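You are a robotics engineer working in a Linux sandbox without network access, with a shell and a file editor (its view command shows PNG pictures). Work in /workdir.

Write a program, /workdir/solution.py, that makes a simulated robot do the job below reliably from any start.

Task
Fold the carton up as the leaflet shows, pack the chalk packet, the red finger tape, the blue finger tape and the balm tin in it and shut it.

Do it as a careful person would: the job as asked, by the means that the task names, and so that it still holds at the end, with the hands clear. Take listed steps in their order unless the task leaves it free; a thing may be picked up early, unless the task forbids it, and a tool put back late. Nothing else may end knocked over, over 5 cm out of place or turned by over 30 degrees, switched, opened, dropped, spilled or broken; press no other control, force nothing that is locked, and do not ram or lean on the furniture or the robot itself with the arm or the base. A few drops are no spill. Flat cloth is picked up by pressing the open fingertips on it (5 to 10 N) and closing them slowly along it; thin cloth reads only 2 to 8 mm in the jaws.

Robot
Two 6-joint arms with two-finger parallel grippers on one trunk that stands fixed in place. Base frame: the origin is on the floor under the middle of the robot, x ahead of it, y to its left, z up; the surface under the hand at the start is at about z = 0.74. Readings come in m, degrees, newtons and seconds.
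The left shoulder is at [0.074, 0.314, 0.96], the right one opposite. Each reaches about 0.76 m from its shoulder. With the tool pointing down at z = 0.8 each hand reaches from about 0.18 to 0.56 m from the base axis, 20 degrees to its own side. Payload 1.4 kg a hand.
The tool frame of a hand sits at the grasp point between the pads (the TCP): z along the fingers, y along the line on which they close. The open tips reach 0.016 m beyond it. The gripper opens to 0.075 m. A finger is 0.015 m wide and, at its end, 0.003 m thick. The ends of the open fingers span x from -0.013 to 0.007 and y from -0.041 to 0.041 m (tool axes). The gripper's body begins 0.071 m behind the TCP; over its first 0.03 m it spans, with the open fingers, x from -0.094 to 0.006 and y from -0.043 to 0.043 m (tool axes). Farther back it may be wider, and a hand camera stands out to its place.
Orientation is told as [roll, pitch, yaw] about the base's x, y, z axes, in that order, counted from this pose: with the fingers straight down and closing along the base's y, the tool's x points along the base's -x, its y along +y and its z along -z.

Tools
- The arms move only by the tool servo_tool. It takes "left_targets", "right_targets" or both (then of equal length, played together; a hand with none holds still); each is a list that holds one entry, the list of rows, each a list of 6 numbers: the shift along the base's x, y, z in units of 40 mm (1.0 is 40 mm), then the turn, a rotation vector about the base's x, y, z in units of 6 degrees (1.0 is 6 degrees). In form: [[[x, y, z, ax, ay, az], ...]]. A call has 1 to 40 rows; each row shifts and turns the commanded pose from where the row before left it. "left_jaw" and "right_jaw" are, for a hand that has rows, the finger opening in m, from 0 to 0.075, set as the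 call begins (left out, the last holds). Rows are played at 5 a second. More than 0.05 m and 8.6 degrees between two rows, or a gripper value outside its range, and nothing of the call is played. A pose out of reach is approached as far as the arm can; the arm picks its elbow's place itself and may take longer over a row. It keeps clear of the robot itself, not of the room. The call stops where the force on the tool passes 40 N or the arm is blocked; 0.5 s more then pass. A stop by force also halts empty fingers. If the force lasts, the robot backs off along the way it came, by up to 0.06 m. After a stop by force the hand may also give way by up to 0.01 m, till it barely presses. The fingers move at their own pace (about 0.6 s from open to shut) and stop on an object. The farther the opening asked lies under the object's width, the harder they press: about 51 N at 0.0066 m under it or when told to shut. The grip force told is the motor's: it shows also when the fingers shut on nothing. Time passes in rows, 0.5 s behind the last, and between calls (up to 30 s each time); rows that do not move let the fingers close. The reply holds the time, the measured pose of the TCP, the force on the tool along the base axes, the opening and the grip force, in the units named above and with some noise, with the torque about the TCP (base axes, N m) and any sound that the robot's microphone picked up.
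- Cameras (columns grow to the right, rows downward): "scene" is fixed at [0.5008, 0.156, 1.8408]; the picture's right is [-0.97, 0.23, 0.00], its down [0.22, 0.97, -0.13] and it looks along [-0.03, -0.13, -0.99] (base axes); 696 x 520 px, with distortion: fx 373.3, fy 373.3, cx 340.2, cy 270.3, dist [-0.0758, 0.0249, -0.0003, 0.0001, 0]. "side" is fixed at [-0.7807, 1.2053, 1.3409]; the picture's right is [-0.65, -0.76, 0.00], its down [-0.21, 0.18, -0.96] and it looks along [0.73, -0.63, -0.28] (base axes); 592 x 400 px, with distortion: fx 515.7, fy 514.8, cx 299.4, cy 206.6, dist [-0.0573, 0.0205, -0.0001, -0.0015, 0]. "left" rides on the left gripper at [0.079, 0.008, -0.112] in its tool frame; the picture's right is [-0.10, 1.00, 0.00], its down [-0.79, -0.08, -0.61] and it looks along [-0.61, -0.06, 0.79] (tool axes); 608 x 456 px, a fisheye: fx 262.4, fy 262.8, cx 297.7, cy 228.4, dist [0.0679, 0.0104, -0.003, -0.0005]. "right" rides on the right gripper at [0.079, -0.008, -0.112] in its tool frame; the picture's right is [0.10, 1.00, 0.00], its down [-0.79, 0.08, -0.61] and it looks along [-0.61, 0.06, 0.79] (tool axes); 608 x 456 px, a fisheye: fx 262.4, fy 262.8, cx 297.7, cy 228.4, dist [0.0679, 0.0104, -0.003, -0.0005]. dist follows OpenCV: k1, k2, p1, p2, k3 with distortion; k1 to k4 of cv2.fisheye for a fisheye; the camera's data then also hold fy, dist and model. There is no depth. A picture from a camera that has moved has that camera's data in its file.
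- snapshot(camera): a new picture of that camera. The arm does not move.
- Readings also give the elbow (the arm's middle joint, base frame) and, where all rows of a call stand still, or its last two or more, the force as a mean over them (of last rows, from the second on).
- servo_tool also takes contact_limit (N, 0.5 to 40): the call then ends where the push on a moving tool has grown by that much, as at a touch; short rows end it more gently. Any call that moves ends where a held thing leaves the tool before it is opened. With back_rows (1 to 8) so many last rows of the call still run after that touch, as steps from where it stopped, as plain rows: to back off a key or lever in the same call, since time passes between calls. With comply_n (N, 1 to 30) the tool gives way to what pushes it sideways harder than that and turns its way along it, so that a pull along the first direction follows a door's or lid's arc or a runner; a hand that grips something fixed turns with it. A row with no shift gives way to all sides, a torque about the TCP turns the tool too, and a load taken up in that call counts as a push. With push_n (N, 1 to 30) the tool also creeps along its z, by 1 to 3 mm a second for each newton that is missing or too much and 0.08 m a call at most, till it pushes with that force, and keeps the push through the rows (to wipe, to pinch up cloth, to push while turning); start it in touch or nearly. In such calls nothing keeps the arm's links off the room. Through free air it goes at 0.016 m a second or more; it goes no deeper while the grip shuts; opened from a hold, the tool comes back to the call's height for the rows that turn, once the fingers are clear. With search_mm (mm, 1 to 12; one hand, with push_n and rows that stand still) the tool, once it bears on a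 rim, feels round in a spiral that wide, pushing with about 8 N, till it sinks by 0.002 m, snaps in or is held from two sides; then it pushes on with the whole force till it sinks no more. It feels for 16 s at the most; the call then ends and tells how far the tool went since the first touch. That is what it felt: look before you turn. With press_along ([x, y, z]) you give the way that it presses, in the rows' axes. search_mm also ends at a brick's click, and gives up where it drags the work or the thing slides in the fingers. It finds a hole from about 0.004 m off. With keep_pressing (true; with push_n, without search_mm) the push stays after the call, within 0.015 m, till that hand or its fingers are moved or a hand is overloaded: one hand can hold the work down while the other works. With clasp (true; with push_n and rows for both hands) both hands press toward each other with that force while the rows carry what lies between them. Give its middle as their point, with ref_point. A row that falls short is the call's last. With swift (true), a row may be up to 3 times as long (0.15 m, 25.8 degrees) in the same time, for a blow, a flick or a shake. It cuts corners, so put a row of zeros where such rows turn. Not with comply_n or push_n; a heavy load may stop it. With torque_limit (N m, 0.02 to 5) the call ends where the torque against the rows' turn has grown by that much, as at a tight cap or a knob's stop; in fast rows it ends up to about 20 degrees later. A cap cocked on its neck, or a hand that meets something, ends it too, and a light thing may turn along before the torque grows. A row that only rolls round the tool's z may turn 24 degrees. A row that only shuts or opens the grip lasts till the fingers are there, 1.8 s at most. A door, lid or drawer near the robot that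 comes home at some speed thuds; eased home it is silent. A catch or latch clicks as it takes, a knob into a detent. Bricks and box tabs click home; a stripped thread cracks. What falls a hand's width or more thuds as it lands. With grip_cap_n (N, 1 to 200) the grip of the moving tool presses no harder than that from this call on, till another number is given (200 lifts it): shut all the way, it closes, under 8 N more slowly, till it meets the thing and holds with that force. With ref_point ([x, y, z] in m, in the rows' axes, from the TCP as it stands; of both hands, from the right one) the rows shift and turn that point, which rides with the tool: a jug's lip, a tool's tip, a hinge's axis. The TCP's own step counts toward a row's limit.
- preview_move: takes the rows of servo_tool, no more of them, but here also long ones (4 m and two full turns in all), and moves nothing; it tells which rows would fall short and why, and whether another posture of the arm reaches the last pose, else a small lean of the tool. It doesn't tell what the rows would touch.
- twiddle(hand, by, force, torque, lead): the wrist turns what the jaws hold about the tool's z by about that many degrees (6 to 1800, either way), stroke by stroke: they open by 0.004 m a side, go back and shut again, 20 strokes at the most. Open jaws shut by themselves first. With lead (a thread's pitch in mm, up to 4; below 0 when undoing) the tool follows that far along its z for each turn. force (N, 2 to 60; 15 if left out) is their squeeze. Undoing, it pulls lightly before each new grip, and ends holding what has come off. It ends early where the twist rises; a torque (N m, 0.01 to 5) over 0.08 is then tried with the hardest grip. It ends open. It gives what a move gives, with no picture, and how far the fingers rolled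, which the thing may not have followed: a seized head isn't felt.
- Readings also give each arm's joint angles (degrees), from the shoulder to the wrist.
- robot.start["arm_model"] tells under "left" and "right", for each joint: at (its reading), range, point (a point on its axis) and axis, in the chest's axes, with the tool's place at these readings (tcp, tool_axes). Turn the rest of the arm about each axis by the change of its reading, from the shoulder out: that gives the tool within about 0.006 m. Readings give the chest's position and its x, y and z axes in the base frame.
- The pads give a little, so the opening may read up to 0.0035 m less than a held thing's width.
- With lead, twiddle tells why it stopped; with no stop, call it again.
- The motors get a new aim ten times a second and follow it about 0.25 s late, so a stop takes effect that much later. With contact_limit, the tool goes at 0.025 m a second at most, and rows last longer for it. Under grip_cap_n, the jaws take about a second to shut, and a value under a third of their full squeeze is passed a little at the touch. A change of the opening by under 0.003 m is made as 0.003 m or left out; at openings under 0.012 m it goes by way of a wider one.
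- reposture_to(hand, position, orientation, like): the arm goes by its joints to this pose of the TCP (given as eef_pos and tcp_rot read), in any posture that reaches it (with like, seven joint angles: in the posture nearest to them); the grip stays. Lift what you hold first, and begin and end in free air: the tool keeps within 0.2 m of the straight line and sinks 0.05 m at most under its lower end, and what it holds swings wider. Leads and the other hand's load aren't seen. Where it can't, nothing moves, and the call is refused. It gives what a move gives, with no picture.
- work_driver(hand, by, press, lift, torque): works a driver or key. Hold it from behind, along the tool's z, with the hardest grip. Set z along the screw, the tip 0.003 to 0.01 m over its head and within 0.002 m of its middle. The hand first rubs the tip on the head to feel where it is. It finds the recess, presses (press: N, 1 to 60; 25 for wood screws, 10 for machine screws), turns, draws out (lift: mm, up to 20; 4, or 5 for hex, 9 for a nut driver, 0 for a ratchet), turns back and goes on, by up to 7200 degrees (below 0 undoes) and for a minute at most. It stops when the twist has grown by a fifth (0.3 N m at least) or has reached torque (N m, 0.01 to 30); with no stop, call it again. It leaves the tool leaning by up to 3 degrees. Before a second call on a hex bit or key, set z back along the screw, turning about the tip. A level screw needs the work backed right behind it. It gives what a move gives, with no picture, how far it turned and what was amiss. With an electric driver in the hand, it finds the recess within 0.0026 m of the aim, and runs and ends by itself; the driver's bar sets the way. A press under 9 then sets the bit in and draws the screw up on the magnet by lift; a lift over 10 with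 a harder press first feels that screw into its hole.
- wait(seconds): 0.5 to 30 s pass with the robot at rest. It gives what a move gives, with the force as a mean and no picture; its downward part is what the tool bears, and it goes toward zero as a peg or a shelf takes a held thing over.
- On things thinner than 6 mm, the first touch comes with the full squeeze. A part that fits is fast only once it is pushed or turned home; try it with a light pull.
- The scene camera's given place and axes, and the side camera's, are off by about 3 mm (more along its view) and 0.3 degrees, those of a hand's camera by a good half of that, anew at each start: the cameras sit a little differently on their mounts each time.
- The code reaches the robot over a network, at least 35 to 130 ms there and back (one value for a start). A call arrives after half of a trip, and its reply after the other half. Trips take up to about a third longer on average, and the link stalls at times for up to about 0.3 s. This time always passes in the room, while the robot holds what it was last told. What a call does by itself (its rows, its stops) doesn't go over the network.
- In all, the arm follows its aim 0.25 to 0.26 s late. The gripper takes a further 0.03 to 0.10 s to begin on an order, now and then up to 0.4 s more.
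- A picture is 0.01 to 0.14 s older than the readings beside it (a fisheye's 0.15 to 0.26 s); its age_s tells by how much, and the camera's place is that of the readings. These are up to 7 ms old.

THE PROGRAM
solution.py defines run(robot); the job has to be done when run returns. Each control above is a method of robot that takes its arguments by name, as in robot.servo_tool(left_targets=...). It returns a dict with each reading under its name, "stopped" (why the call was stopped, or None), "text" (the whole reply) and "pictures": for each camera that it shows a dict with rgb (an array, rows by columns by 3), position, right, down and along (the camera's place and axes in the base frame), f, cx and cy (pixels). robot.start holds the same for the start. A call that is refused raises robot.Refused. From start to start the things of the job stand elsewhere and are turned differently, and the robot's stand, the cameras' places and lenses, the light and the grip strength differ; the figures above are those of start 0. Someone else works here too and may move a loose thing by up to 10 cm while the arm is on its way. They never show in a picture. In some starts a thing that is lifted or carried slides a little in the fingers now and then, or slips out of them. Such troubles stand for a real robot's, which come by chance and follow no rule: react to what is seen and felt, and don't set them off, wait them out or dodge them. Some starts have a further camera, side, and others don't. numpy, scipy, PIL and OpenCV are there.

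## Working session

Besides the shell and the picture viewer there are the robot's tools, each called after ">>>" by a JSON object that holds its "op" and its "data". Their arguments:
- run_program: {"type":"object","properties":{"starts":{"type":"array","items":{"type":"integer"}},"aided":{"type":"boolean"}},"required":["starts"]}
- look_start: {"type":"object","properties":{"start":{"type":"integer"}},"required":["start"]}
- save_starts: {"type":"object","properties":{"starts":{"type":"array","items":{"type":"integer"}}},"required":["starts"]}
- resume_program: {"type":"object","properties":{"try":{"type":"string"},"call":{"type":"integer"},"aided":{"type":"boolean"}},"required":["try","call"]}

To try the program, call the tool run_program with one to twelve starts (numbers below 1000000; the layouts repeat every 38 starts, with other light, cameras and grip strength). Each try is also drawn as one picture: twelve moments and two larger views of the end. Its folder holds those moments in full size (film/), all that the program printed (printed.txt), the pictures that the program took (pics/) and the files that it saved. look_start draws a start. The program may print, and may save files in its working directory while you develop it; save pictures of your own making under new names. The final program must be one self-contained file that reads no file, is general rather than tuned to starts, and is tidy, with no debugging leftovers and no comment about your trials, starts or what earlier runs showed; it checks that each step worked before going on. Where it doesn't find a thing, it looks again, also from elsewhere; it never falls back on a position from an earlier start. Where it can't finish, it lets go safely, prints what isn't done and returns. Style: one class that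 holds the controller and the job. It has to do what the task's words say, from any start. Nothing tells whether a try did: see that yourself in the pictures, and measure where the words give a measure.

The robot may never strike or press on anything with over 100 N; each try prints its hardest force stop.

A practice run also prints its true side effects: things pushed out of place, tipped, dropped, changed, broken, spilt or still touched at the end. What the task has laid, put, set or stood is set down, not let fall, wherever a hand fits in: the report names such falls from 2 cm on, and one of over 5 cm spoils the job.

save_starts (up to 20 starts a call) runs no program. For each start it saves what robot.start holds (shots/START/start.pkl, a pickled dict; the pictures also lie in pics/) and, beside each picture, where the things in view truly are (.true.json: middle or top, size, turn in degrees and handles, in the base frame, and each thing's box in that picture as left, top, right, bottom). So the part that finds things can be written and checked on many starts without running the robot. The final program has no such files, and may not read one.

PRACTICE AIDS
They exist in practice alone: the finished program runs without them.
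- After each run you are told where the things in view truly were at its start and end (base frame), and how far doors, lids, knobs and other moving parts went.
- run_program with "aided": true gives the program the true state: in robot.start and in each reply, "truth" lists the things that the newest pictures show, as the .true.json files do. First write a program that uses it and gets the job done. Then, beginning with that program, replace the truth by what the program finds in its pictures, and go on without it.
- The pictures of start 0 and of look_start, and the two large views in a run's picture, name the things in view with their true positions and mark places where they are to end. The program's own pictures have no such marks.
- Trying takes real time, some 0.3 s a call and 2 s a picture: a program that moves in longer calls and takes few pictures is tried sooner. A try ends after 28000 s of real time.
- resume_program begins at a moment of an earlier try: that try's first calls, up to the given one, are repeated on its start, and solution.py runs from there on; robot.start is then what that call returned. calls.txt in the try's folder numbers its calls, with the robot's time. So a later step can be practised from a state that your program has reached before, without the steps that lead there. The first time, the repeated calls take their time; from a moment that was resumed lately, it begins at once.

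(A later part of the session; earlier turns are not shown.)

```bash
cd /workdir && cat src/a_head.py src/b_class.py src/c_arm.py
```

```text
"""Folds a flat mailer carton, packs four small things into it and shuts it."""
import re
from collections import namedtuple
from itertools import product
from types import SimpleNamespace

import cv2
import numpy as np
from scipy.optimize import least_squares
from scipy.spatial.transform import Rotation

HANDS = {"left": 1, "right": -1}       # and the sign of y on their side
X, Y, UP = np.eye(3)
DEGREE = np.pi / 180
TABLE = 0.74
TABLE_MIDDLE = np.array([0.5, 0.05])   # of the part that is searched
TABLE_GRID = np.stack(np.meshgrid(np.arange(0.1, 1, 0.005), np.arange(-0.75, 0.75, 0.005), TABLE,
                                  indexing="ij"), -1)[:, :, 0]
HOME = np.array([0.29, 0.34, 0.88])    # where the left hand waits; the right one opposite
TIP = np.array([0, 0, 0.016])          # the fingertips, in the tool frame
JAW = 0.075                            # the widest opening
DOWN = np.diag([-1.0, 1.0, -1.0])      # the tool's axes at roll = pitch = yaw = 0

# The arms: which of the told joints move, and how these give way.
JOINTS = [0, 1, 3, 4, 5, 6]
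STIFFNESS = np.array([80.0, 80, 80, 10, 10, 10])               # N m / rad
FRICTION = np.radians([0.33, 1.15, 0.95, 0.9, 0.75, 0.62])       # lag behind the command
FLEX = np.radians([0.12, 0.08, 0.15, 0.55, 0.55, 0.55])        # unread bend per N m
TRUE_POSTURE = np.radians([0, 35, 85, 60, 90, 0])              # where the read TCP is right, whatever the joints' zeros
STRAIGHT_ELBOW = np.radians(18)                                # the arm shakes when it is straighter
GRIPPER_CORNERS = np.array([[-0.044, 0.075, -0.09], [-0.044, -0.075, -0.09], [0.1, 0, -0.12]])
HULL = np.array([[x, y * sign, z] for sign in (1, -1) for x, y, z in (
    (0, 0.041, 0.016), (-0.094, 0.043, -0.071), (-0.044, 0.062, -0.09), (0.1, 0.018, -0.12), (-0.044, 0.04, -0.24))])
CHEST_FRONT, CHEST_MARGIN = 0.15, 0.01
LINK_MASS = np.array([1.3, 1.0, 0.45, 0.4, 0.7])
# Likely size of an arm's errors: joint zeros, sag, shift and tilt against the scene camera, link lengths, camera mount.
ARM_ERROR = np.r_[np.radians([0.8, 0.8, 0.8, 3, 2, 3]), np.radians([0.1, 0.2, 0.5, 0.5]), [0.007, 0.007, 0.004],
                  np.radians([0.4] * 2), [0.006] * 2, [0.0015] * 3]

SIGHTS = 24                            # views from which these are learnt
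UNEXPLAINED = np.repeat([0.0008, 0.2 * DEGREE], 3)             # what is left of them in a view
FAIR_FIT = 0.43                        # the least share of the carton's rims that a view must bear out

# A point of a path: the tool's `spot` is `at` a place, the tool has the axes `turn`
# and pushes there with `force`.
Way = namedtuple("Way", "at turn force spot", defaults=(np.zeros(3), TIP))


class Fault(Exception):
    """A step did not go as planned."""


class Stopped(Fault):
    """The robot has stopped a move."""


class OutOfReach(Fault):
    """The work would have to lie farther ahead by `shift`, or nearer if that is negative."""

    def __init__(self, hand, shift):
        super().__init__(f"the work is too {'near' if shift > 0 else 'far'} for the {hand} hand")
        self.shift = shift


def sin(degrees):
    return np.sin(np.radians(degrees))


def cos(degrees):
    return np.cos(np.radians(degrees))


def unit(vector):
    return np.asarray(vector, float) / np.linalg.norm(vector)


def wrap(degrees):
    return (degrees + 180) % 360 - 180


def spin(vector):
    """The rotation matrix of a rotation vector."""
    return Rotation.from_rotvec(vector).as_matrix()


def about(axis, degrees):
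    return spin(unit(axis) * np.radians(degrees))


def between(a, b):
    """The rotation vector that turns the axes a into the axes b."""
    return Rotation.from_matrix(b @ a.T).as_rotvec()


def square(matrix):
    """The nearest rotation matrix."""
    u, _, v = np.linalg.svd(matrix)
    return u @ v


def slant(camera, lean=0, way=X, tilt=0):
    """Tool axes with the camera on a given side and the fingers down.

    The fingers then swing toward `way` by `tilt`, and away from the camera's side by `lean`.
    """
    z = unit(way * sin(tilt) - UP * cos(tilt))
    x = unit(camera - z * (z @ camera))
    return about(np.cross(UP, camera), lean) @ np.stack([x, np.cross(z, x), z], 1)


def finger(turn, side, opening):
    """In the tool frame, the tip of the finger that lies toward `side`."""
    return TIP + Y * np.sign(turn[:, 1] @ side) * opening / 2


def hull(way):
    """The outermost points of the hand."""
    return way.at + (HULL - way.spot) @ way.turn.T


def raised(way, level):
    """The way, without its push, lifted till no part of the hand is under the level."""
    return Way(way.at + UP * max(0, level - hull(way)[:, 2].min()), way.turn, spot=way.spot)


def rising(out, angle):
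    """The direction of card that lay along `out` and is folded up by the angle."""
    return out * cos(angle) + UP * sin(angle)

class CartonPacker:
    """The controller and the job."""

    def __init__(self, robot):
        self.robot, self.now = robot, robot.start
        self.arms = {hand: self.make_arm(hand) for hand in HANDS}
        self.lost = set()                       # hands whose commanded pose the robot has changed by itself
        self.clicks = 0
        self.table_colour = {camera: table_colour(develop(robot.start["pictures"][camera])) for camera in ("scene", *HANDS)}
        self.edge = self.wall = -np.inf         # x of the table's near edge, y of the wall on the right
        self.leaflet = np.zeros((0, 3))         # the part of the table that it covers
        self.foot = np.inf                      # the least x of that part
        self.place = None                       # of the carton: x, y, heading
        self.folds = dict.fromkeys(PARTS, 0.0)
        self.locked = []                        # parts that the clicked tabs hold square
        self.misses = 0                         # looks in a row that did not show the carton as expected
        self.items = {}                         # name: place
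        for hand in HANDS:
            self.arms[hand].bias = self.chain(hand, TRUE_POSTURE)[2][:3]
            self.take_over(hand)

    def steps(self):
        return [("finding the carton and the things", self.get_bearings),
                ("making room", self.make_room),
                ("folding the sides up", self.fold_sides),
                ("folding the ears in", self.fold_ears),
                ("folding the front wall up and rolling it in", self.fold_front),
                ("creasing the lid's wings and flap", self.crease_lid),
                ("folding the back wall up", self.fold_back),
                ("packing", self.pack),
                ("shutting the lid", self.shut)]

    def work(self):
        """Do the steps in order, and leave the hands clear whatever comes of them."""
        steps = self.steps()
        for number, (_, step) in enumerate(steps):
            try:
                step()
            except Exception as trouble:
                print(f"Gave up: {trouble}. Not done:", "; ".join(name for name, _ in steps[number:]))
                break
        self.recover()

    def persist(self, failure, look, done, act, tries=4):
        """Look, and act till a look shows that it is done; `act` gets the number of its try."""
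        for attempt in range(tries + 1):
            try:
                look()
                if done():
                    return
                if attempt < tries:
                    act(attempt)
            except Fault as fault:
                print("Trying again:", fault)
                self.recover()
        raise Fault(failure)
    # ------------------------------------------------------------------ the arms

    def make_arm(self, hand):
        start = self.robot.start
        model = start["arm_model"][hand]
        origin, chest = np.array(start["chest position"]), np.array(start["chest axes"]).T
        return SimpleNamespace(
            zero=np.radians(model["at"])[JOINTS], limits=np.radians(model["range"])[JOINTS],
            points=np.array(model["point"])[JOINTS] @ chest.T + origin,
            axes=np.array([unit(chest @ model["axis"][j]) for j in JOINTS]),
            tcp=chest @ model["tcp"] + origin, turn=square(chest @ np.array(model["tool_axes"]).T),
            error=np.zeros(len(ARM_ERROR)), droop=np.zeros(6), post=None)

    def chain(self, hand, q):
        """By the told model: TCP, tool axes, Jacobian, and the joints' places and axes."""
        arm = self.arms[hand]
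        turn, shift, points, axes = np.eye(3), np.zeros(3), [], []
        for point, axis, step in zip(arm.points, arm.axes, spin(arm.axes * (q - arm.zero)[:, None])):
            points.append(turn @ point + shift)
            axes.append(turn @ axis)
            shift = shift + turn @ (point - step @ point)
            turn = turn @ step
        tcp, points, axes = turn @ arm.tcp + shift, np.array(points), np.array(axes)
        return tcp, turn @ arm.turn, np.vstack([np.cross(axes, tcp - points).T, axes.T]), points, axes

    def true_pose(self, hand, q, error=None):
        """Where the tool truly is when the joints read q."""
        e = self.arms[hand].error if error is None else error
        tcp, turn, _, points, axes = self.chain(hand, q)
        centres = np.vstack([(points[1:4] + points[2:5]) / 2, points[4], tcp + turn @ [-0.044, 0, -0.1]])
        mass = np.cumsum(LINK_MASS[::-1])[::-1]
        moment = np.cumsum((centres * LINK_MASS[:, None])[::-1], 0)[::-1] - mass[:, None] * points[1:]
        weight = (axes[1:] * np.cross(moment, -9.81 * UP)).sum(1)[:4] - [9, 5, 0.5, 0]
        tcp, turn, _, points, _ = self.chain(hand, q + e[:6] + np.r_[0, e[6:10] * weight, 0])
        tcp = tcp + e[15:17] @ (points[2:4] - points[1:3])
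        tilt = spin(np.r_[e[13:15], 0])
        return points[0] + tilt @ (tcp - points[0]) + e[10:13] - self.arms[hand].bias @ e[:6], tilt @ turn

    def elbow(self, hand, q):
        """The elbow's bend as it is read, or as it truly is if that is less."""
        arm = self.arms[hand]
        shoulder, joint, wrist = self.chain(hand, q + arm.error[:6])[3][1:4]
        upper, fore = np.linalg.norm([joint - shoulder, wrist - joint], axis=1)
        spans = np.linalg.norm([wrist - shoulder, wrist - shoulder - arm.bias @ arm.error[:6]], axis=1)
        read, true = np.arccos(np.clip((spans ** 2 - upper ** 2 - fore ** 2) / (2 * upper * fore), -1, 1))
        return q[2] + min(0, true - read)

    def solve(self, hand, tcp, turn, q):
        """The joint readings near q that truly give this pose, or None if it is out of reach."""
        limits = self.arms[hand].limits
        for _ in range(50):
            here, axes = self.true_pose(hand, q)
            miss = np.r_[tcp - here, 0.2 * between(axes, turn)]
            if np.linalg.norm(miss) < 2e-4:
                return q
            jacobian = self.chain(hand, q)[2] * np.repeat([1, 0.2], 3)[:, None]
            step = np.linalg.solve(jacobian.T @ jacobian + 1e-5 * np.eye(6), jacobian.T @ miss)
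            q = np.clip(q + step * min(1, 0.4 / np.abs(step).max()), limits[:, 0] + 0.05, limits[:, 1] - 0.05)
        return None

    def posture(self, hand, way):
        """The usual, elbow-up joint angles for a point of a path, or None."""
        foot = self.arms[hand].points[0]
        heading = np.arctan2(way.at[1] - foot[1], way.at[0] - foot[0])
        first = self.arms[hand].axes[0, 2] * heading
        return self.solve(hand, way.at - way.turn @ way.spot, way.turn,
                          np.r_[first, np.radians([30, 100, 30, 90, 0])])

    def clear_of_room(self, way):
        """Whether the hand keeps off the wall and off the leaflet, which leans back from its foot."""
        points = hull(way)
        shadow = points[:, :2] - (points[:, 2:] - TABLE) * X[:2]
        return (points[:, 1].min() > self.wall + 0.005
                and np.linalg.norm(shadow[:, None] - self.leaflet[:, :2], axis=2).min(initial=1) > 0.004)

    def hindrance(self, hand, ways, elbow=40):
        """What keeps the arm from following the ways in comfort: "reach", "body", or None."""
        arm, q, rows = self.arms[hand], self.posture(hand, ways[0]), []
        tcp, turn = self.chain(hand, arm.command)[:2]
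        for way in ways:
            q = None if q is None else self.solve(hand, way.at - way.turn @ way.spot, way.turn, q)
            if q is None or self.elbow(hand, q) < np.radians(elbow) or not self.clear_of_room(way):
                return "reach"
            command = q + way.force @ self.lever(hand, q, way.spot) * (1 / STIFFNESS + FLEX)
            if np.minimum(command - arm.limits[:, 0], arm.limits[:, 1] - command).min() < np.radians(4):
                return "reach"
            to, axes = self.chain(hand, command)[:2]
            to = to - CHEST_MARGIN * X * (to[0] < 0.35)
            if (to + GRIPPER_CORNERS @ axes.T)[:, 0].min() < CHEST_FRONT:
                return "body"
            rows.append(np.r_[(to - tcp) / 0.04, np.degrees(between(turn, axes)) / 6].tolist())
            tcp, turn = to, axes
        text = self.call("preview_move", **{hand + "_targets": [rows]})["text"]
        return None if "would fall" not in text else "body" if "robot's body" in text else "reach"

    def choose(self, hand, plans, elbow=40):
        """The first of the plans (each a list of ways) that suits the arm."""
        hindrances = []
        for ways in plans:
            hindrances.append(self.hindrance(hand, ways, elbow))
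            if not hindrances[-1]:
                return ways
        raise OutOfReach(hand, 0.016 if "body" in hindrances else -0.016)

    def joints(self, hand):
        """The joint readings, sharpened by the finer reading of the tool's pose."""
        q = np.radians(self.now[hand + "_joint angles"])[JOINTS]
        tcp, turn, jacobian, _, _ = self.chain(hand, q)
        read = Rotation.from_euler("xyz", self.now[hand + "_tcp_rot"], degrees=True).as_matrix() @ DOWN
        miss = np.r_[self.now[hand + "_eef_pos"] - tcp, between(turn, read)]
        return q + np.clip(0.5 * np.linalg.lstsq(jacobian, miss, rcond=1e-2)[0], -0.002, 0.002)

    def load(self, hand):
        """The joint torques that go into pushing on something."""
        arm = self.arms[hand]
        return STIFFNESS * (arm.command - self.joints(hand) - FRICTION * arm.heading - arm.droop)

    def pose(self, hand):
        return self.true_pose(hand, self.joints(hand) - FLEX * self.load(hand))

    def place_of(self, hand, spot=TIP):
        tcp, turn = self.pose(hand)
        return tcp + turn @ spot

    def lever(self, hand, q, spot):
        """The Jacobian of a spot of the tool."""
        _, turn, jacobian, _, _ = self.chain(hand, q + self.arms[hand].error[:6])
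        return jacobian[:3] + np.cross(jacobian[3:].T, turn @ spot).T

    def push(self, hand, spot=TIP):
        """The force with which the spot pushes, told mostly by the joints with least friction."""
        weight = 1 / (FRICTION * STIFFNESS)
        lever = self.lever(hand, self.joints(hand), spot)
        return np.linalg.lstsq(lever.T * weight[:, None], self.load(hand) * weight, rcond=None)[0]

    def aim(self, hand, spot=TIP):
        """The last point of the hand's path."""
        tcp, turn = self.true_pose(hand, self.arms[hand].goal)
        return Way(tcp + turn @ spot, turn, self.arms[hand].force, spot)

    def width(self, hand):
        return self.now[hand + "_width"]

    def call(self, control, **arguments):
        try:
            reply = getattr(self.robot, control)(**arguments)
        except self.robot.Refused as refusal:
            raise Fault(f"{control} was refused: {refusal}") from refusal
        if "left_eef_pos" in reply:
            self.now = reply
        self.clicks += sum(heard.count("click") for heard in re.findall(r"heard:.*", reply["text"]))
        return reply

    def take_over(self, hand):
        """Plan on from where the arm reads, as the robot does after a stop."""
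        arm = self.arms[hand]
        arm.goal = arm.command = self.joints(hand)
        arm.heading, arm.force, arm.spot, arm.post = np.zeros(6), np.zeros(3), TIP, None

    def line(self, hand, ways, step, degrees):
        """Rows (joints, force, spot) along straight lines through the ways; joints bridge what is out of reach."""
        q, last = self.arms[hand].goal, self.aim(hand, ways[0].spot)
        rows, skipped = [np.r_[q, last.force, last.spot]], 0
        for way in ways:
            turn = between(last.turn, way.turn)
            count = int(np.ceil(max(np.linalg.norm(way.at - last.at) / step, 1e-3,
                                    np.degrees(np.linalg.norm(turn)) / degrees,
                                    np.linalg.norm(way.force - last.force) / 3)))
            for part in np.arange(1, count + 1) / count:
                at, force, spot = (last[k] + part * (way[k] - last[k]) for k in (0, 2, 3))
                axes = spin(turn * part) @ last.turn
                q = (self.posture(hand, Way(at, axes, spot=spot)) if skipped
                     else self.solve(hand, at - axes @ spot, axes, rows[-1][:6]))
                if q is not None and self.elbow(hand, q) > STRAIGHT_ELBOW:
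                    rows += list(np.linspace(rows[-1], np.r_[q, force, spot], skipped + 2)[1:])
                    skipped = 0
                elif part < 1:
                    skipped += 1
                else:
                    raise Fault(f"the {hand} hand cannot reach {at.round(3)}")
            last = way
        return rows[1:]

    def move(self, paths, step=0.02, degrees=5, jaws=None, cap=None):
        """Move one hand or both along their ways, by at most `step` and `degrees` a row."""
        self.play({hand: self.line(hand, [ways] if isinstance(ways, Way) else ways, step, degrees)
                   for hand, ways in paths.items()}, jaws, cap)

    def grip(self, hand, opening, cap=None, rows=5):
        arm = self.arms[hand]
        self.play({hand: [np.r_[arm.goal, arm.force, arm.spot]] * rows}, {hand: opening}, cap, ease=False)

    def play(self, plans, jaws=None, cap=None, ease=True):
        """Play planned rows; the command leads them by what friction, droop and the push will take."""
        commands, ends = {}, {}
        longest = max(len(plan) for plan in plans.values())
        beat = np.arange(longest + 3 if ease and longest > 1 else longest)
        pace = np.minimum(1, np.minimum((beat + 1) / 2.5, (len(beat) - beat) / 4)) if ease else np.ones(longest)
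        for hand, plan in plans.items():
            arm = self.arms[hand]
            plan = np.array([np.r_[arm.goal, arm.force, arm.spot]] + list(plan))
            along = np.cumsum(pace) / pace.sum() * (len(plan) - 1)
            plan = np.stack([np.interp(along, np.arange(len(plan)), column) for column in plan.T], 1)
            goal, heading, commands[hand] = arm.goal, arm.heading, []
            for q, force, spot in zip(plan[:, :6], plan[:, 6:9], plan[:, 9:]):
                heading, goal = np.clip(heading + (q - goal) / np.radians(0.15), -1, 1), q
                command = (q + FRICTION * heading + arm.droop
                           + force @ self.lever(hand, q, spot) * (1 / STIFFNESS + FLEX))
                commands[hand].append(np.clip(command, arm.limits[:, 0] + 0.02, arm.limits[:, 1] - 0.02))
            ends[hand] = dict(goal=goal, heading=heading, force=force, spot=spot, post=None)
        extras = {hand + "_jaw": float(np.clip(opening, 0, JAW)) for hand, opening in (jaws or {}).items()}
        self.send(commands, dict(extras, grip_cap_n=cap) if cap else extras)
        for hand, end in ends.items():
            vars(self.arms[hand]).update(end)

    def rows(self, hand, commands):
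        """The rows of servo_tool that lead through these commanded joint angles."""
        poses = [self.chain(hand, q)[:2] for q in [self.arms[hand].command, *commands]]
        return np.array([np.r_[(b[0] - a[0]) / 0.04, np.degrees(between(a[1], b[1])) / 6]
                         for a, b in zip(poses, poses[1:])])

    def send(self, commands, extras):
        """Send commanded joint angles to the robot, as many at a time as it takes."""
        hands, stops = list(commands), 0
        todo = np.array(list(commands.values()))
        while todo.shape[1]:
            rows = np.array([self.rows(hand, part) for hand, part in zip(hands, todo)])
            size = np.maximum(np.linalg.norm(rows[..., :3], axis=2) / 1.2, np.linalg.norm(rows[..., 3:], axis=2) / 1.4)
            split = size.max(0).astype(int) + 1
            count = np.searchsorted(np.cumsum(split), 40, side="right")
            rows = np.repeat(rows[:, :count] / split[:count, None], split[:count], axis=1)
            order = {hand + "_targets": [part.tolist()] for hand, part in zip(hands, rows)}
            if np.abs(rows).max() > 1e-6 and "would fall" in self.call("preview_move", **order)["text"]:
                raise Fault("a move would fall short")
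            stopped = self.call("servo_tool", **order, **extras)["stopped"]
            if not stopped:
                for hand, part in zip(hands, todo):
                    self.arms[hand].command = part[count - 1]
                todo = todo[:, count:]
                continue
            # A stop halts both arms where they are. Carry on from there if card has only slid between the
            # fingers, or if an arm that hangs askew counts as blocked although it has arrived.
            self.lost |= set(HANDS)
            stops += 1
            where = re.search(r"row (\d+) \((\w+) hand", stopped)
            if not where or stops > 4 or not re.search("held thing left|blocked", stopped):
                raise Stopped(stopped)
            todo = todo[:, np.searchsorted(np.cumsum(split), int(where[1])):]
            todo = np.array([todo[hands.index(hand)] if hand in hands else
                             np.tile(self.arms[hand].command, (todo.shape[1], 1)) for hand in HANDS])
            hands = list(HANDS)
            if "blocked" in stopped:
                if abs(todo[hands.index(where[2]), 0] - self.joints(where[2])).max() > 4 * DEGREE:
                    raise Stopped(stopped)
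                todo[hands.index(where[2]), 0] = self.joints(where[2])
            for hand in HANDS:
                self.arms[hand].command = self.joints(hand)

    def find_command(self, hand):
        """After a stop, tell the robot anew, in free air, which pose the hand is commanded to."""
        tcp, turn = self.chain(hand, self.arms[hand].command)[:2]
        angles = Rotation.from_matrix(turn @ DOWN.T).as_euler("xyz", degrees=True)
        self.call("reposture_to", hand=hand, position=tcp.tolist(), orientation=angles.tolist(),
                  like=list(self.now[hand + "_joint angles"]))
        self.lost.discard(hand)

    def lead(self, hand, steps, force, most, slack=0.006):
        """Push something along the steps, (way, direction), with whatever force it turns out to take."""
        for way, direction in steps:
            for _ in range(4):
                self.move({hand: way._replace(force=way.force + force * direction)}, step=0.01)
                lag = (way.at - self.place_of(hand, way.spot)) @ direction
                give = (direction @ self.lever(hand, self.arms[hand].goal, way.spot)) ** 2 @ (1 / STIFFNESS + FLEX)
                spent, force = force == most, np.clip(force + 0.7 * lag / give, 0, most)
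                if lag < slack or spent:
                    break
        return force
```

```bash
cd /workdir && cat src/e_about.py src/h_shut.py devtail.py
```

```text
    # ------------------------------------------------------------------ getting about the carton

    def at(self, x, y, z=0.0):
        """A point given in the carton's frame."""
        return np.r_[self.place[:2], TABLE] + about(UP, self.place[2]) @ [x, y, z]

    @property
    def lidward(self):
        return about(UP, self.place[2]) @ Y

    @property
    def robotward(self):
        return about(UP, self.place[2]) @ X * self.near

    def outward(self, hand):
        """From the carton toward the end that the hand works at."""
        return self.lidward if hand == self.back else -self.lidward

    def other(self, hand):
        return self.front if hand == self.back else self.back

    def clearance(self, start, end):
        """The level at which a hand passes over all that stands near the line between two points."""
        turns, shifts = panel_frames(self.place, self.folds)
        owner = RIMS[:, 6].astype(int)
        points = np.einsum("nij,nj->ni", turns[owner], RIMS[:, :3]) + shifts[owner] - start * [1, 1, 0]
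        run = (end - start)[:2]
        nearest = np.clip(points[:, :2] @ run / max(run @ run, 1e-9), 0, 1)[:, None] * run
        return points[np.linalg.norm(points[:, :2] - nearest, axis=1) < 0.11, 2].max(initial=TABLE + 0.025) + 0.025

    def homeward(self, hand, point):
        return unit(np.r_[self.arms[hand].points[0, :2] - point[:2], 0])

    def lifted(self, hand, way, level):
        """The way raised to the level; the fingers swing outward where the arm would not reach so high."""
        above, axis = raised(way, level), np.cross(UP, self.homeward(hand, way.at))
        for lean in range(8, 49, 8):
            q = self.posture(hand, above)
            if above.at[2] == way.at[2] or q is not None and self.elbow(hand, q) > np.radians(27):
                break
            above = raised(way._replace(turn=about(axis, lean) @ way.turn), level)
        return above

    def rise(self, hand, level):
        """Stop pushing, and lift the hand to the level."""
        here = self.aim(hand, self.arms[hand].spot)
        if here.force.any() or hull(here)[:, 2].min() < level - 0.004:
            self.move({hand: [raised(here, 0), self.lifted(hand, here, level)]})

    def travel(self, hand, way, jaw=None):
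        """Go over the top of everything to a point of a path, and come down on it."""
        level = self.clearance(self.aim(hand).at, way.at)
        self.rise(hand, level)
        if hand in self.lost:
            self.find_command(hand)
        above = self.lifted(hand, way, level)
        self.move({hand: above}, step=0.03, degrees=7, **({} if jaw is None else dict(jaws={hand: jaw}, cap=200)))
        if above.at[2] > way.at[2] or way.force.any():
            self.move({hand: way}, step=0.012)

    def withdraw(self, hand):
        home = HOME * [1, HANDS[hand], 1]
        if np.linalg.norm((self.aim(hand).at - home)[:2]) > 0.01:
            self.travel(hand, Way(home, DOWN))

    def recover(self):
        """Let go of the card and get both hands up and out of each other's way, from wherever they are."""
        for hand in sorted(HANDS, key=lambda hand: self.arms[hand].post is not None):
            try:
                if hand in self.lost:
                    self.take_over(hand)
                if 0.002 < self.width(hand) < JAW - 0.005:
                    self.grip(hand, JAW, cap=200)
                self.rise(hand, TABLE + 0.13)
                if hand in self.lost:
                    self.find_command(hand)
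                if self.place is not None:
                    self.withdraw(hand)
            except Fault as fault:
                print(f"The {hand} hand could not draw back:", fault)

    def hold(self, hand, spot, tilt, force, inward=0):
        """Hold the carton down at a spot of its frame, with shut fingers that slant in from the hand's end."""
        if self.arms[hand].post != spot:
            turns = (slant(self.robotward, lean, -self.outward(hand), tilt) for lean in (0, 10, 20))
            way, = self.choose(hand, ([Way(self.at(*spot), turn, -force * UP - inward * self.outward(hand))]
                                      for turn in turns), elbow=30)
            self.travel(hand, Way(way.at + 0.006 * UP, way.turn), 0)
            self.move({hand: way}, step=0.004)
            self.arms[hand].post = spot

    def peer(self, hand, way, unsure):
        """Look at the carton from a pose, or from nearer home if that is out of reach, and note what has changed."""
        homeward, level = self.homeward(hand, way.at), hull(way)[:, 2].min() + 0.025 * (self.misses % 3)
        askew = np.arctan2(np.cross(way.turn[:, 0], homeward)[2], way.turn[:, 0] @ homeward)
        ways = (raised(Way(way.at + homeward * short,
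                           about(np.cross(UP, homeward), 250 * short) @ spin(UP * askew * share) @ way.turn), level)
                for short, share in ((0, 0), (0.015, 0), (-0.02, 0), (0.03, 0.15), (0.06, 0.4), (0.1, 0.8), (0.14, 1)))
        self.travel(hand, self.choose(hand, ([way] for way in ways))[0], JAW)
        view = self.view(hand)
        self.note(view, unsure)
        return view

    def look(self, hand, spot, camera, unsure, lean=15):
        """Look at a spot of the carton's frame from a side."""
        point = self.at(*spot)
        self.peer(hand, raised(Way(point, slant(camera, lean)), max(TABLE + 0.09, self.clearance(point, point))), unsure)

    def fold(self, failure, look, done, act, tries):
        """Persist in a fold; slide the carton where it has strayed, or where the work is out of reach."""
        def act_or_slide(attempt):
            ahead = np.clip(self.place[0], self.first_bench[0], self.bench[0] + 0.05)
            if (abs(np.r_[self.place[:2] - [ahead, self.bench[1]], wrap(self.place[2] - self.bench[2])]) > [0.04, 0.035, 9]).any():
                return self.bring(ahead)
            try:
                act(attempt)
            except OutOfReach as trouble:
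                self.recover()
                self.bring(max(self.place[0] + trouble.shift, self.edge + 0.04))

        self.persist(failure, look, done, act_or_slide, tries)

    def bring_back(self):
        if self.place[0] > self.bench[0] + 0.02:
            self.bring(self.bench[0])

    def bring(self, ahead):
        """Slide the carton, under a fingertip of each hand, till it lies square at the bench and so far ahead."""
        def miss():
            return np.r_[goal[:2] - self.place[:2], wrap(goal[2] - self.place[2])]

        def there():
            return (abs(miss()) < np.multiply([0.006, 0.012, 2.5], 1 + max(0, drags - 2) / 2)).all()

        def drag(attempt):
            nonlocal drags
            shift = miss() * 0.6 ** (attempt - drags)       # a shorter drag after one that could not be made
            places = [self.place + shift * part for part in np.linspace(0, 1, 2 + int(abs(shift[2]) / 8))]
            paths = {}
            for hand, y in (self.front, -0.06), (self.back, 0.19):
                x = self.near * np.clip((self.at(0, y)[0] - ahead) * 0.6, -0.06, min(0.06, ahead - self.edge - 0.025))
                points = [np.r_[place[:2], TABLE] + about(UP, place[2]) @ [x, y, CARD] for place in places]
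                pull = unit(points[-1] - points[0]) * 5.5
                paths[hand] = self.choose(hand, (
                    [Way(point, slant(-X, lean), pull - 12 * UP) for point, lean in zip(points, np.linspace(*leans, len(points)))]
                    for leans in sorted(product((0, 12, 24), repeat=2), key=sum)))
            drags += 1
            for hand, ways in paths.items():
                self.travel(hand, Way(ways[0].at + 0.003 * UP, ways[0].turn), 0)
            self.move({hand: ways[0]._replace(force=-12 * UP) for hand, ways in paths.items()}, step=0.004)
            starts = {hand: self.place_of(hand) - ways[0].at for hand, ways in paths.items()}
            self.move(paths, step=0.008)
            for _ in range(3):
                lags = {hand: (ways[-1].at + starts[hand] - self.place_of(hand)) * [1, 1, 0] for hand, ways in paths.items()}
                if max(map(np.linalg.norm, lags.values())) > 0.004:
                    self.move({hand: ways[-1]._replace(force=self.arms[hand].force + 170 * lags[hand].clip(-0.015, 0.015))
                               for hand, ways in paths.items()})
            ends = {hand: Way(np.r_[self.place_of(hand)[:2], TABLE + CARD], ways[-1].turn) for hand, ways in paths.items()}
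            self.move({hand: [way._replace(force=-12 * UP), way, raised(way, TABLE + 0.08)] for hand, way in ends.items()})
            self.place = self.place + 0.9 * shift

        goal, drags = np.r_[ahead, self.bench[1:]], 0
        self.persist("the carton does not slide into place",
                     lambda: self.look(self.front, (0, -0.06), self.outward(self.front), {}), there, drag, 10)
    # ------------------------------------------------------------------ shutting

    def shut(self):
        unsure = {}

        def look():
            self.withdraw(self.back)
            turn = slant(self.robotward, 5, self.lidward, 35)
            self.inside = self.peer(self.front, Way(self.at(0.05 * self.near, -0.1, 0.13), turn), unsure)

        def closed():
            return self.folds["back wall"] + self.folds["lid"]

        def covered():
            top = np.array([[self.at(x, y, 0.05) for x in np.arange(-0.08, 0.08, 0.004)] for y in np.arange(-0.07, 0.07, 0.004)])
            return likeness(read(self.inside, project(self.inside, top)), "blue").mean() < 0.01

        def act(_):
            unsure.update({"back wall": (32, 92), "lid": (0, 96)})
            if closed() < 158:
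                self.close_lid()
            self.press_lid()
            self.folds.update({"back wall": 88, "lid": 94})

        self.persist("the lid does not stay shut", look, lambda: closed() > 176 and covered(), act, 5)

    def close_lid(self):
        """The back hand folds the lid over between its fingers; the front one leads the flap in behind the wall."""
        front, back, lidward = self.front, self.back, self.lidward

        def pushing(wall, lid, distance, tilt):
            at, inward = self.on_lid(wall, lid, distance)
            turn = slant(self.robotward, 0, -lidward, tilt)
            return Way(at, turn, spot=finger(turn, -lidward, JAW + 0.002)), inward

        def backing(wall, opening=0, tilt=56):
            turn, inward = slant(self.robotward, 0, -lidward, tilt), rising(lidward, wall + 90)
            at = self.at(0, 0.0815, CARD / 2) + rising(lidward, wall) * 0.038 - inward * 0.003
            return Way(at, turn, spot=finger(turn, lidward, opening + 0.002)), inward

        def guiding(y, z):
            return Way(self.at(0, y, z), slant(self.robotward, 0, lidward, 17))

        wall, lid = self.folds["back wall"], self.folds["lid"]
        self.hold(front, (-0.055 * self.near, -0.079, 0.053), 55, 20, inward=3)
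        if lid < 25:
            opening, steps = JAW, [pushing(angle, 5, 0.125, 45) for angle in (wall, 55, 70, 80, 90) if angle >= wall]
            steps += [pushing(90, *step) for step in ((20, 0.12, 45), (34, 0.11, 39), (44, 0.085, 32), (52, 0.066, 29))]
        else:       # a lid that is bent already would catch its wings behind the ears, so the wall itself is pushed up
            opening, steps = 0, [backing(angle) for angle in np.linspace(wall, 87, 5)]
        first = steps[0][0]
        self.travel(back, first._replace(at=first.at + lidward * 0.06), opening)
        self.move({back: first})
        force = self.lead(back, steps[1:], 1.5, 7 if opening else 5, slack=0.004)
        if not opening:
            for opening, tilt, share in (0.025, 56, 0.8), (0.05, 56, 0.7), (JAW, 54, 0.7), (JAW, 42, 0.4):
                self.move({back: backing(87, opening, tilt)[0]._replace(force=-share * force * lidward)}, jaws={back: opening})
            force = 1.5
        steps = [pushing(90, 60, 0.064, 33)] + [pushing(90, 64.5, 0.064, 32)] * 3
        force = self.lead(back, steps, force, 8, slack=0.003)
        way, inward = steps[-1]
        if (way.at - self.place_of(back, way.spot)) @ inward > 0.011:
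            raise Fault("the lid is caught")
        post = raised(self.aim(front), 0)
        self.move({front: [post, post._replace(at=post.at - lidward * 0.04 + UP * 0.012), guiding(-0.115, 0.078)]}, step=0.01)
        push = self.lead(front, [(guiding(y, z), lidward) for y, z in (
            (-0.098, 0.078), (-0.09, 0.075), (-0.082, 0.071), (-0.076, 0.068), (-0.07, 0.066))], 0, 6, slack=0.002)
        for lid, z in (68, 0.058), (71, 0.055), (76, 0.055), (80, 0.055):
            self.move({front: guiding(-0.07, z)._replace(force=lidward * push)}, step=0.005)
            force = self.lead(back, [pushing(90, lid, 0.064, 32)], force, 14, slack=0.002)
        self.move({front: [guiding(-0.07, 0.06), guiding(-0.12, 0.065), guiding(-0.15, 0.09)]}, step=0.01)
        self.rise(back, TABLE + 0.085)
        self.folds.update({"back wall": 88, "lid": 84})

    def press_lid(self):
        """Press the lid home near its front edge."""
        hand, turn = self.back, slant(self.robotward, 0, -self.lidward, 25)
        self.withdraw(self.front)
        self.travel(hand, Way(self.at(0, -0.035, 0.055 + 0.12 * cos(self.folds["lid"] - 4)), turn), 0)
        self.move({hand: Way(self.at(0, -0.035, 0.053), turn, -8 * UP)}, step=0.006)
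        self.rise(hand, TABLE + 0.12)


def run(robot):
    CartonPacker(robot).work()
import pickle, os, glob, traceback, time as _time
np.set_printoptions(precision=3,suppress=True,linewidth=200)
def _name(n): return n[7:].replace('lid flap','flap').replace('lid wing','wing')
def _ab(n): return ''.join(w[0] for w in n.split())
_SKIP=('robot','f','inside')
class Dev(CartonPacker):
    """Logs, saves pictures and states; the truth (if aided) is only logged."""
    def __init__(s,robot,res=None):
        s.f=open('log.txt','w'); s.k=0; s.truth=[]; s.ang={}; s.tplace=None; s.off=np.zeros(2); s.t0=_time.time(); s.stage=''
        if res:
            d=glob.glob(f'/workdir/runs/{res[0]:03d}_start{res[2]}')[0]; s.__dict__.update(pickle.load(open(glob.glob(f'{d}/st_{res[1]:04d}*.pkl')[0],'rb'))); s.robot=robot; s.t0=_time.time()
            s.misses=0; s.__dict__.setdefault('locked',[])
            if hasattr(s,'far_bench'): s.plan_work(); del s.far_bench
            for h,A in s.arms.items():
                if not hasattr(A,'bias'): A.bias=s.chain(h,TRUE_POSTURE)[2][:3]; A.error[10:13]+=A.bias@A.error[:6]; A.press=26
        else: super().__init__(robot)
    def log(s,*a): print(s.k,*a,file=s.f,flush=True)
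    def mark(s,name):
        s.log('####',name,f"t={s.now['time']:.0f} real={_time.time()-s.t0:.0f}"); pickle.dump({k:v for k,v in vars(s).items() if k not in _SKIP},open(f'st_{s.k:04d}.pkl','wb'))
    def call(s,control,**a):
        s.k+=1; r=super().call(control,**a)
        if control=='preview_move':
            if 'would fall' in r['text']: s.short=' '.join(r['text'].split())[:200]; print(s.k,s.short,file=open('short.txt','a'))
        else: print(s.k,control,r['text'],file=open('texts.txt','a'))
        if r.get('stopped'): s.log('!! STOP',r['stopped'])
        for l in re.findall('heard:.*',r['text']): s.log('   SOUND',l)
        if control=='snapshot':
            c=a['camera']; s.file=f'p{s.k:04d}{c[:2]}'; cv2.imwrite(s.file+'.png',r['pictures'][c]['rgb'][...,::-1]); s.truth=r.get('truth') or []
            s.pic={k:v for k,v in r['pictures'][c].items() if k!='rgb'}
            s.ang.update({_name(t['name']):t['now'] for t in s.truth if 'now' in t})
            for t in s.truth:
                if t['name']=='carton': s.tplace=np.r_[t['centre'][:2],t['yaw']]; s.ttilt=t['tilt']
        return r
    def view(s,camera):
        v=super().view(camera)
        pickle.dump(dict(c=camera,view={k:x for k,x in vars(v).items() if k!='colour'},table=s.table_colour[camera],seed=1,truth=s.truth,ang=s.ang,tplace=s.tplace,place=s.place,folds=s.folds,items=s.items,
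            q=s.joints(camera)-FLEX*s.load(camera) if camera in HANDS else None,pose=s.pose(camera) if camera in HANDS else None),open(s.file+'.pkl','wb'))
        return v
    def fit(s,*a,**k):
        r=super().fit(*a,**k); s.quality=0,r[2]; return r
    def note(s,view,unsure):
        pickle.dump(unsure,open(s.file+'.uns','wb'))
        try: super().note(view,unsure)
        finally:
            o=f'  {s.file[-2:]} {s.place[:2].round(3)} {s.place[2]:.1f} q={s.quality[1]:.2f}'
            if s.tplace is not None: o+=f' e={np.r_[(s.place[:2]-s.tplace[:2]-s.off)*1e3,wrap(s.place[2]-s.tplace[2])].round(1)}'+(f' TILT{s.ttilt}' if s.ttilt>1 else '')
            seen={_name(t['name']) for t in s.truth if 'now' in t}
            s.log(o,*[f"{_ab(p)}={s.folds[p]:.0f}"+(f'/{s.ang[p]:.0f}' if p in seen else '') for p in PARTS if p in unsure or p in seen and abs(s.ang[p]-s.folds[p])>5])
    def survey(s):
        super().survey()
        if s.tplace is not None: s.off=s.place[:2]-s.tplace[:2]
        s.log('survey',s.place,'off',s.off*1e3,f'edge {s.edge:.3f} wall {s.wall:.3f}',{k[:4]:v.round(2) for k,v in s.items.items()})
    def plan_work(s):
        super().plan_work(); s.log(f'foot {s.foot:.3f} bench',s.bench,s.first_bench)
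    def calibrate(s,hand,sp):
        r=super().calibrate(hand,sp); s.log('calibrated',hand,r,np.degrees(s.arms[hand].error[:6]).round(1),(s.arms[hand].error[[10,11,12,17,18,19]]*1e3).round(1)); return r
    def find_item(s,view,name,*a):
        r=super().find_item(view,name,*a); e=''
        T=[t for t in s.truth if t['name'] in name]
        if T and r[1] is not None:
            t=min(T,key=lambda t:np.linalg.norm(t['centre'][:2]-r[1][:2])); e=f"e={((r[1][:2]-t['centre'][:2]-s.off)*1e3).round()} z={t['centre'][2]} tilt={t['tilt']}"
        if view.fisheye: s.log('   item',name[:4],f'{r[0]:.2f}',r[1],e)
        return r
    def recover(s):
        import sys; x=sys.exc_info()[1]
        if x: s.log('!! FAULT',repr(x),[(f.name,f.lineno) for f in traceback.extract_tb(x.__traceback__)][1:],getattr(s,'short','') if 'short' in str(x) or 'too ' in str(x) else '')
        super().recover()
    def steps(s):
        def logged(f):
            try: f()
            except Exception as x: s.log('EXC',[(f.name,f.lineno) for f in traceback.extract_tb(x.__traceback__)],repr(x)); raise
        return [(n,lambda f=f:logged(f)) for n,f in super().steps()]
    def search(s,name):
        if name not in s.items: s.log(' > search',name)
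        super().search(name)
    def play(s,plans,*a,**k):
        super().play(plans,*a,**k)
        for h in plans:
            A=s.arms[h]; print(s.k,h[0],int(A.force.any()),*np.degrees(A.goal-s.joints(h)).round(2),*A.heading.round(1),*np.degrees(A.goal).round(),*np.degrees(A.goal-(plans[h][-2][:6] if len(plans[h])>1 else A.goal)).round(2),file=open('joints.txt','a'))
            t=s.arms[h].spot; w=s.aim(h,t); p=s.place_of(h,t); q=p
            if s.place is not None: q=about(UP,-s.place[2])@(p-np.r_[s.place[:2],TABLE])
            print(s.k,h[0],(q*1e3).round(),'err',((p-w.at)*1e3).round(1),'dr',np.degrees(between(w.turn,s.pose(h)[1])).round(),'F',s.push(h,t).round(),'w',round(s.width(h)*1e3,1),'g',s.now[h+'_gripper_force'],file=open('moves.txt','a'))
        import sys; f=sys._getframe(1); names=[]
        while f: names.append(f.f_code.co_name); f=f.f_back
        if s.truth and set(names)&set(PEEK) and 'travel' not in names and 'rise' not in names:
            s.peek(PEEK[(set(names)&set(PEEK)).pop()])
    def peek(s,parts):
        seen=set(); keep=s.file
        for cam in 'scene',s.back,s.front:
            if not set(parts)<=seen: s.call('snapshot',camera=cam); seen|={_name(t['name']) for t in s.truth if 'now' in t}
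        s.file=keep; s.log('      ~',*[f"{_ab(p)}={s.ang[p]:.0f}" for p in parts if p in seen],f'tilt{s.ttilt}' if s.ttilt>1 else '')
PEEK={'close_lid':['back wall','lid','flap','left wing','right wing']}
def _traced(name,marks):
    def f(s,*a,**k):
        if marks: s.mark(name+' '+' '.join(str(x) for x in a if isinstance(x,(str,int))))
        else: s.log(' >',name,*[x if isinstance(x,str) else round(float(x),3) for x in a if isinstance(x,(str,int,float))])
        return getattr(CartonPacker,name)(s,*a,**k)
    setattr(Dev,name,f)
for _n in 'make_room bring roll_front fold_side fold_ear right_side fold_front crease_wing crease_flap fold_back pack_item shut'.split(): _traced(_n,True)
for _n in 'start_fold swing start_ear squeeze_ear lift_front press_wall_top lift_lid push_back_wall set_aside draw_near carry close_lid press_lid'.split(): _traced(_n,False)
def _flat(c):
    n=lambda:c.near
    return [('get_bearings',c.get_bearings),('make_room',c.make_room),('far',lambda:c.fold_side(-n())),('bring',lambda:c.bring(max(c.bench[0],c.edge+.114))),('near',lambda:c.fold_side(n())),
      ('be1',lambda:(c.bring_back(),c.withdraw(c.front),c.fold_ear(c.back,n()))),('be2',lambda:c.fold_ear(c.back,-n())),('fe1',lambda:(c.withdraw(c.back),c.fold_ear(c.front,n()))),('fe2',lambda:c.fold_ear(c.front,-n())),
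      ('rs1',lambda:c.right_side(-n())),('rs2',lambda:c.right_side(n())),('front',c.fold_front),('w1',lambda:c.crease_wing(-n())),('w2',lambda:c.crease_wing(n())),('flap',lambda:(c.bring_back(),c.crease_flap())),('back',c.fold_back)]+[(k[:4].strip(),lambda k=k:c.pack_item(k)) for k in ITEMS]+[('shut',c.shut)]
def dev(robot,res=None,first=None,last=None):
    c=Dev(robot,res)
    try:
        if not first and not last: c.work()
        else:
            L=_flat(c); names=[k for k,_ in L]
            for k,f in L[names.index(first or names[0]):names.index(last or names[-1])+1]: f()
        c.mark('end')
    except Exception as x: c.log('EXC',[(f.name,f.lineno) for f in traceback.extract_tb(x.__traceback__)],repr(x))
    c.call('snapshot',camera='scene'); c.log('truth',{_ab(k):round(v) for k,v in c.ang.items()})
```

```bash
cd /workdir && for s in 65 66 67 68 69 70 71 72 73 75; do echo "== $s"; awk '/#### fold_front/{f=1} /#### crease_wing/{f=0} f' runs/123_start$s/log.txt | sed -E 's/  +/ /g; s/\[[^]]*\] [-0-9.]+ q=/q=/; s/e=\[[^]]*\]//' | cut -c1-110 | head -28 | tr '\n' '|'; echo; done
```

```text
== 65
824 #### fold_front t=830 real=773|829 le q=0.76  rbe=78/85|829 > start_fold left 0.0 0.0|855 le q=0.75  iw=11/10 rbe=78/85|855 > start_fold left 10.827 1.0|885 le q=0.72  iw=18/21 rbe=78/85|894 > lift_front|909 le q=0.83  fw=47/45 iw=23/23 rs=96/88 rbe=79/85|909 #### roll_front t=924 real=887|947 le q=0.90  fw=88/90 iw=20/108 rs=96/90|947 > press_wall_top|980 le q=0.83  fw=88/90 iw=12/106 rs=96/90 rbe=79/85|987 #### roll_front t=1017 real=988|1013 !! STOP stopped in row 1 (left hand): the held thing left the tool; the commanded pose is now the measure|1028 le q=0.86  fw=88/90 wt=70/77 iw=24/102 rs=96/90 rbe=79/85|1028 > press_wall_top|1039 SOUND heard: click, click|1062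 le q=0.71  rs=96/90 rbe=79/85|
== 66
814 #### fold_front t=812 real=724|819 le q=0.73 |819 > start_fold left 0.0 0.0|847 le q=0.75  iw=12/12|847 > start_fold left 12.212 1.0|877 le q=0.79  iw=23/24|886 > lift_front|901 le q=0.78  fw=44/45 iw=28/26|901 #### roll_front t=906 real=838|925 !! STOP stopped in row 5 (left hand): the held thing left the tool; the commanded pose is now the measured|942 le q=0.85  fw=88/90 iw=21/109|942 > press_wall_top|976 le q=0.83  fw=88/90 iw=20/107|983 #### roll_front t=999 real=938|1010 !! STOP stopped in row 1 (left hand): the held thing left the tool; the commanded pose is now the measure|1024 le q=0.85  fw=88/90 iw=21/103|1024 > press_wall_top|1035 SOUND heard: click, click|1058 le q=0.68 |
== 67
771 #### fold_front t=811 real=708|776 le q=0.72 |776 > start_fold left 0.0 0.0|800 le q=0.69  iw=14/5|800 > start_fold left 14.4 1.0|830 le q=0.66  iw=16/18|830 > start_fold left 15.64 2.0|854 le q=0.73  iw=24/29|863 > lift_front|878 le q=0.74  fw=44/45 iw=33/30 rs=93/88|878 #### roll_front t=935 real=864|900 !! STOP stopped in row 5 (left hand): the held thing left the tool; the commanded pose is now the measured|904 !! STOP stopped in row 1 (left hand): the held thing left the tool; the commanded pose is now the measured|919 le q=0.79  fw=52/52 wt=72/31 iw=38/81|919 #### roll_front t=976 real=925|950 !! STOP stopped in row 1 (left hand): the held thing left the tool; the commanded pose is now the measured|952 !! STOP stopped in row 2 (left hand): the held thing left the tool; the commanded pose is now the measured|966 le q=0.81  fw=53/52 wt=73/32 iw=38/81 rbe=80/86|966 #### roll_front t=1020 real=987|984 !! STOP stopped in row 1 (left hand): the held thing left the tool; the commanded pose is now the measured|997 !! STOP stopped in row 1 (left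 hand): the held thing left the tool; the commanded pose is now the measured|1011 le q=0.82  fw=53/52 wt=72/32 iw=38/81 rbe=79/85|1011 #### roll_front t=1064 real=1049|1033 !! STOP stopped in row 6 (left hand): the held thing left the tool; the commanded pose is now the measure|1043 !! STOP stopped in row 1 (left hand): the held thing left the tool; the commanded pose is now the measure|1058 le q=0.83  fw=53/52 wt=72/32 iw=38/81 rbe=79/85|1058 #### roll_front t=1108 real=1119|1078 !! STOP stopped in row 6 (left hand): the held thing left the tool; the commanded pose is now the measure|
== 68
750 #### fold_front t=765 real=683|755 le q=0.67  rbe=79/86|755 > start_fold left 0.0 0.0|782 le q=0.69  iw=10/9 rbe=78/86|782 > start_fold left 10.277 1.0|810 le q=0.71  iw=16/22 rbe=79/86|810 > start_fold left 16.247 2.0|835 le q=0.74  iw=42/40 rbe=80/86|844 > lift_front|859 le q=0.78  fw=34/35 iw=46/40 rs=94/87 rbe=80/86|859 #### roll_front t=886 real=832|895 le q=0.67  fw=51/52 wt=70/29 iw=36/79 rs=95/90 rbe=80/86|895 #### roll_front t=922 real=884|921 !! STOP stopped in row 5 (left hand): the held thing left the tool; the commanded pose is now the measured|938 le q=0.71  fw=51/52 wt=71/31 iw=37/79 rs=96/90 rbe=79/86|938 #### roll_front t=962 real=942|958 !! STOP stopped in row 4 (left hand): the held thing left the tool; the commanded pose is now the measured|981 le q=0.69  fw=51/52 wt=71/31 iw=37/79 rs=95/90 rbe=79/86|981 #### roll_front t=1004 real=1002|999 !! STOP stopped in row 1 (left hand): the held thing left the tool; the commanded pose is now the measured|1024 le q=0.84  fw=53/52 wt=71/32 iw=37/79 rs=96/90 rbe=79/85|1024 #### roll_front t=1044 real=1063|1055 !! STOP stopped in row 3 (left hand): the held thing left the tool; the commanded pose is now the measure|1069 le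 q=0.81  fw=52/52 wt=72/32 iw=37/79 rs=96/90 rbe=79/85|1069 #### roll_front t=1086 real=1123|1111 le q=0.83  fw=52/52 wt=72/32 iw=37/79 rs=96/91 rbe=78/85|1111 #### roll_front t=1124 real=1178|1140 !! STOP stopped in row 3 (left hand): the held thing left the tool; the commanded pose is now the measure|
== 69
816 #### fold_front t=824 real=732|821 le q=0.75 |821 > start_fold left 0.0 0.0|844 le q=0.73  iw=14/10|844 > start_fold left 13.601 1.0|872 le q=0.77  iw=23/24|881 > lift_front|896 le q=0.73  fw=44/45 iw=31/25|896 #### roll_front t=914 real=841|934 le q=0.81  fw=50/52 wt=62/56 iw=44/49|934 #### roll_front t=952 real=896|976 le q=0.84  fw=88/90 iw=20/109|976 > press_wall_top|1009 le q=0.86  fw=88/90 iw=20/107|1016 #### roll_front t=1045 real=999|1043 !! STOP stopped in row 2 (left hand): the held thing left the tool; the commanded pose is now the measure|1057 le q=0.83  fw=88/90 iw=20/103|1057 > press_wall_top|1068 SOUND heard: click, click|1091 le q=0.72  rbe=89/84|
== 70
724 #### fold_front t=729 real=646|729 le q=0.75  rbe=80/86|729 > start_fold left 0.0 0.0|758 le q=0.73  iw=10/10 rbe=80/86|758 > start_fold left 9.629 1.0|788 le q=0.72  iw=22/24 rbe=80/86|797 > lift_front|812 le q=0.75  fw=44/45 iw=28/25 rs=94/88|812 #### roll_front t=823 real=761|838 !! STOP stopped in row 1 (left hand): the held thing left the tool; the commanded pose is now the measured|840 SOUND heard: click, click|853 le q=0.71  wt=88/80 iw=92/99|853 > press_wall_top|887 le q=0.74 |
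== 71
737 #### fold_front t=767 real=666|742 le q=0.73 |742 > start_fold left 0.0 0.0|763 le q=0.72  iw=1/2|763 > start_fold left 1.076 1.0|793 le q=0.71  iw=13/14|793 > start_fold left 12.904 2.0|815 le q=0.71  iw=25/27|824 > lift_front|839 le q=0.70  fw=45/46 iw=32/28|839 #### roll_front t=887 real=815|865 !! STOP stopped in row 1 (left hand): the held thing left the tool; the commanded pose is now the measured|867 SOUND heard: click, click|880 le q=0.66  wt=88/81 iw=92/98|880 > press_wall_top|914 le q=0.68 |
== 72
872 #### fold_front t=887 real=780|877 le q=0.62 |877 > start_fold left 0.0 0.0|902 le q=0.64  iw=11/-0|902 > start_fold left 11.249 1.0|931 le q=0.60  iw=16/12 rbe=79/86|931 > start_fold left 15.938 2.0|956 le q=0.60  iw=24/25 rbe=77/86|965 > lift_front|980 le q=0.64  fw=47/45 iw=28/26 rs=98/81 rbe=77/86|980 #### roll_front t=1006 real=921|1000 !! FAULT Fault('the inner wall does not go over the ears') [('act_or_slide', 1083), ('act', 1363), ('f', |1014 le q=0.69  fw=56/52 wt=0/24 iw=46/26 rs=92/83 rbe=78/86|1021 #### roll_front t=1059 real=973|1045 !! STOP stopped in row 5 (left hand): the held thing left the tool; the commanded pose is now the measure|1049 !! STOP stopped in row 1 (left hand): the held thing left the tool; the commanded pose is now the measure|1051 !! STOP stopped in row 1 (left hand): the held thing left the tool; the commanded pose is now the measure|1054 SOUND heard: click, click|1066 le q=0.65  wt=88/82 iw=92/97|1066 > press_wall_top|1100 le q=0.68 |
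== 73
730 #### fold_front t=749 real=680|735 le q=0.71 |735 > start_fold left 0.0 0.0|761 le q=0.73  iw=16/9|761 > start_fold left 16.198 1.0|789 le q=0.77  iw=21/22|798 > lift_front|813 le q=0.73  fw=45/45 iw=27/24|813 #### roll_front t=842 real=801|839 !! STOP stopped in row 1 (left hand): the held thing left the tool; the commanded pose is now the measured|854 le q=0.89  fw=88/90 iw=17/109|854 > press_wall_top|888 le q=0.89  fw=88/90 iw=17/107|895 #### roll_front t=938 real=907|913 !! STOP stopped in row 6 (left hand): the held thing left the tool; the commanded pose is now the measured|936 le q=0.84  fw=88/90 iw=21/108|936 > press_wall_top|970 le q=0.88  fw=88/90 iw=20/106|977 #### roll_front t=1032 real=1013|995 !! STOP stopped in row 6 (left hand): the held thing left the tool; the commanded pose is now the measured|1018 le q=0.84  fw=88/90 iw=24/103|1018 > press_wall_top|1029 SOUND heard: click, click|1052 le q=0.75 |
== 75
851 #### fold_front t=880 real=792|856 le q=0.11 |856 > start_fold left 0.0 0.0|882 le q=0.58  iw=15/13|882 > start_fold left 14.666 1.0|909 le q=0.58  iw=26/26|918 > lift_front|933 le q=0.70  fw=44/45 iw=31/27 rs=92/84|933 #### roll_front t=971 real=900|959 !! STOP stopped in row 1 (left hand): the held thing left the tool; the commanded pose is now the measured|961 !! STOP stopped in row 2 (left hand): the held thing left the tool; the commanded pose is now the measured|963 SOUND heard: click, click|976 le q=0.66  wt=88/80 iw=92/100|976 > press_wall_top|1010 le q=0.71 |
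```

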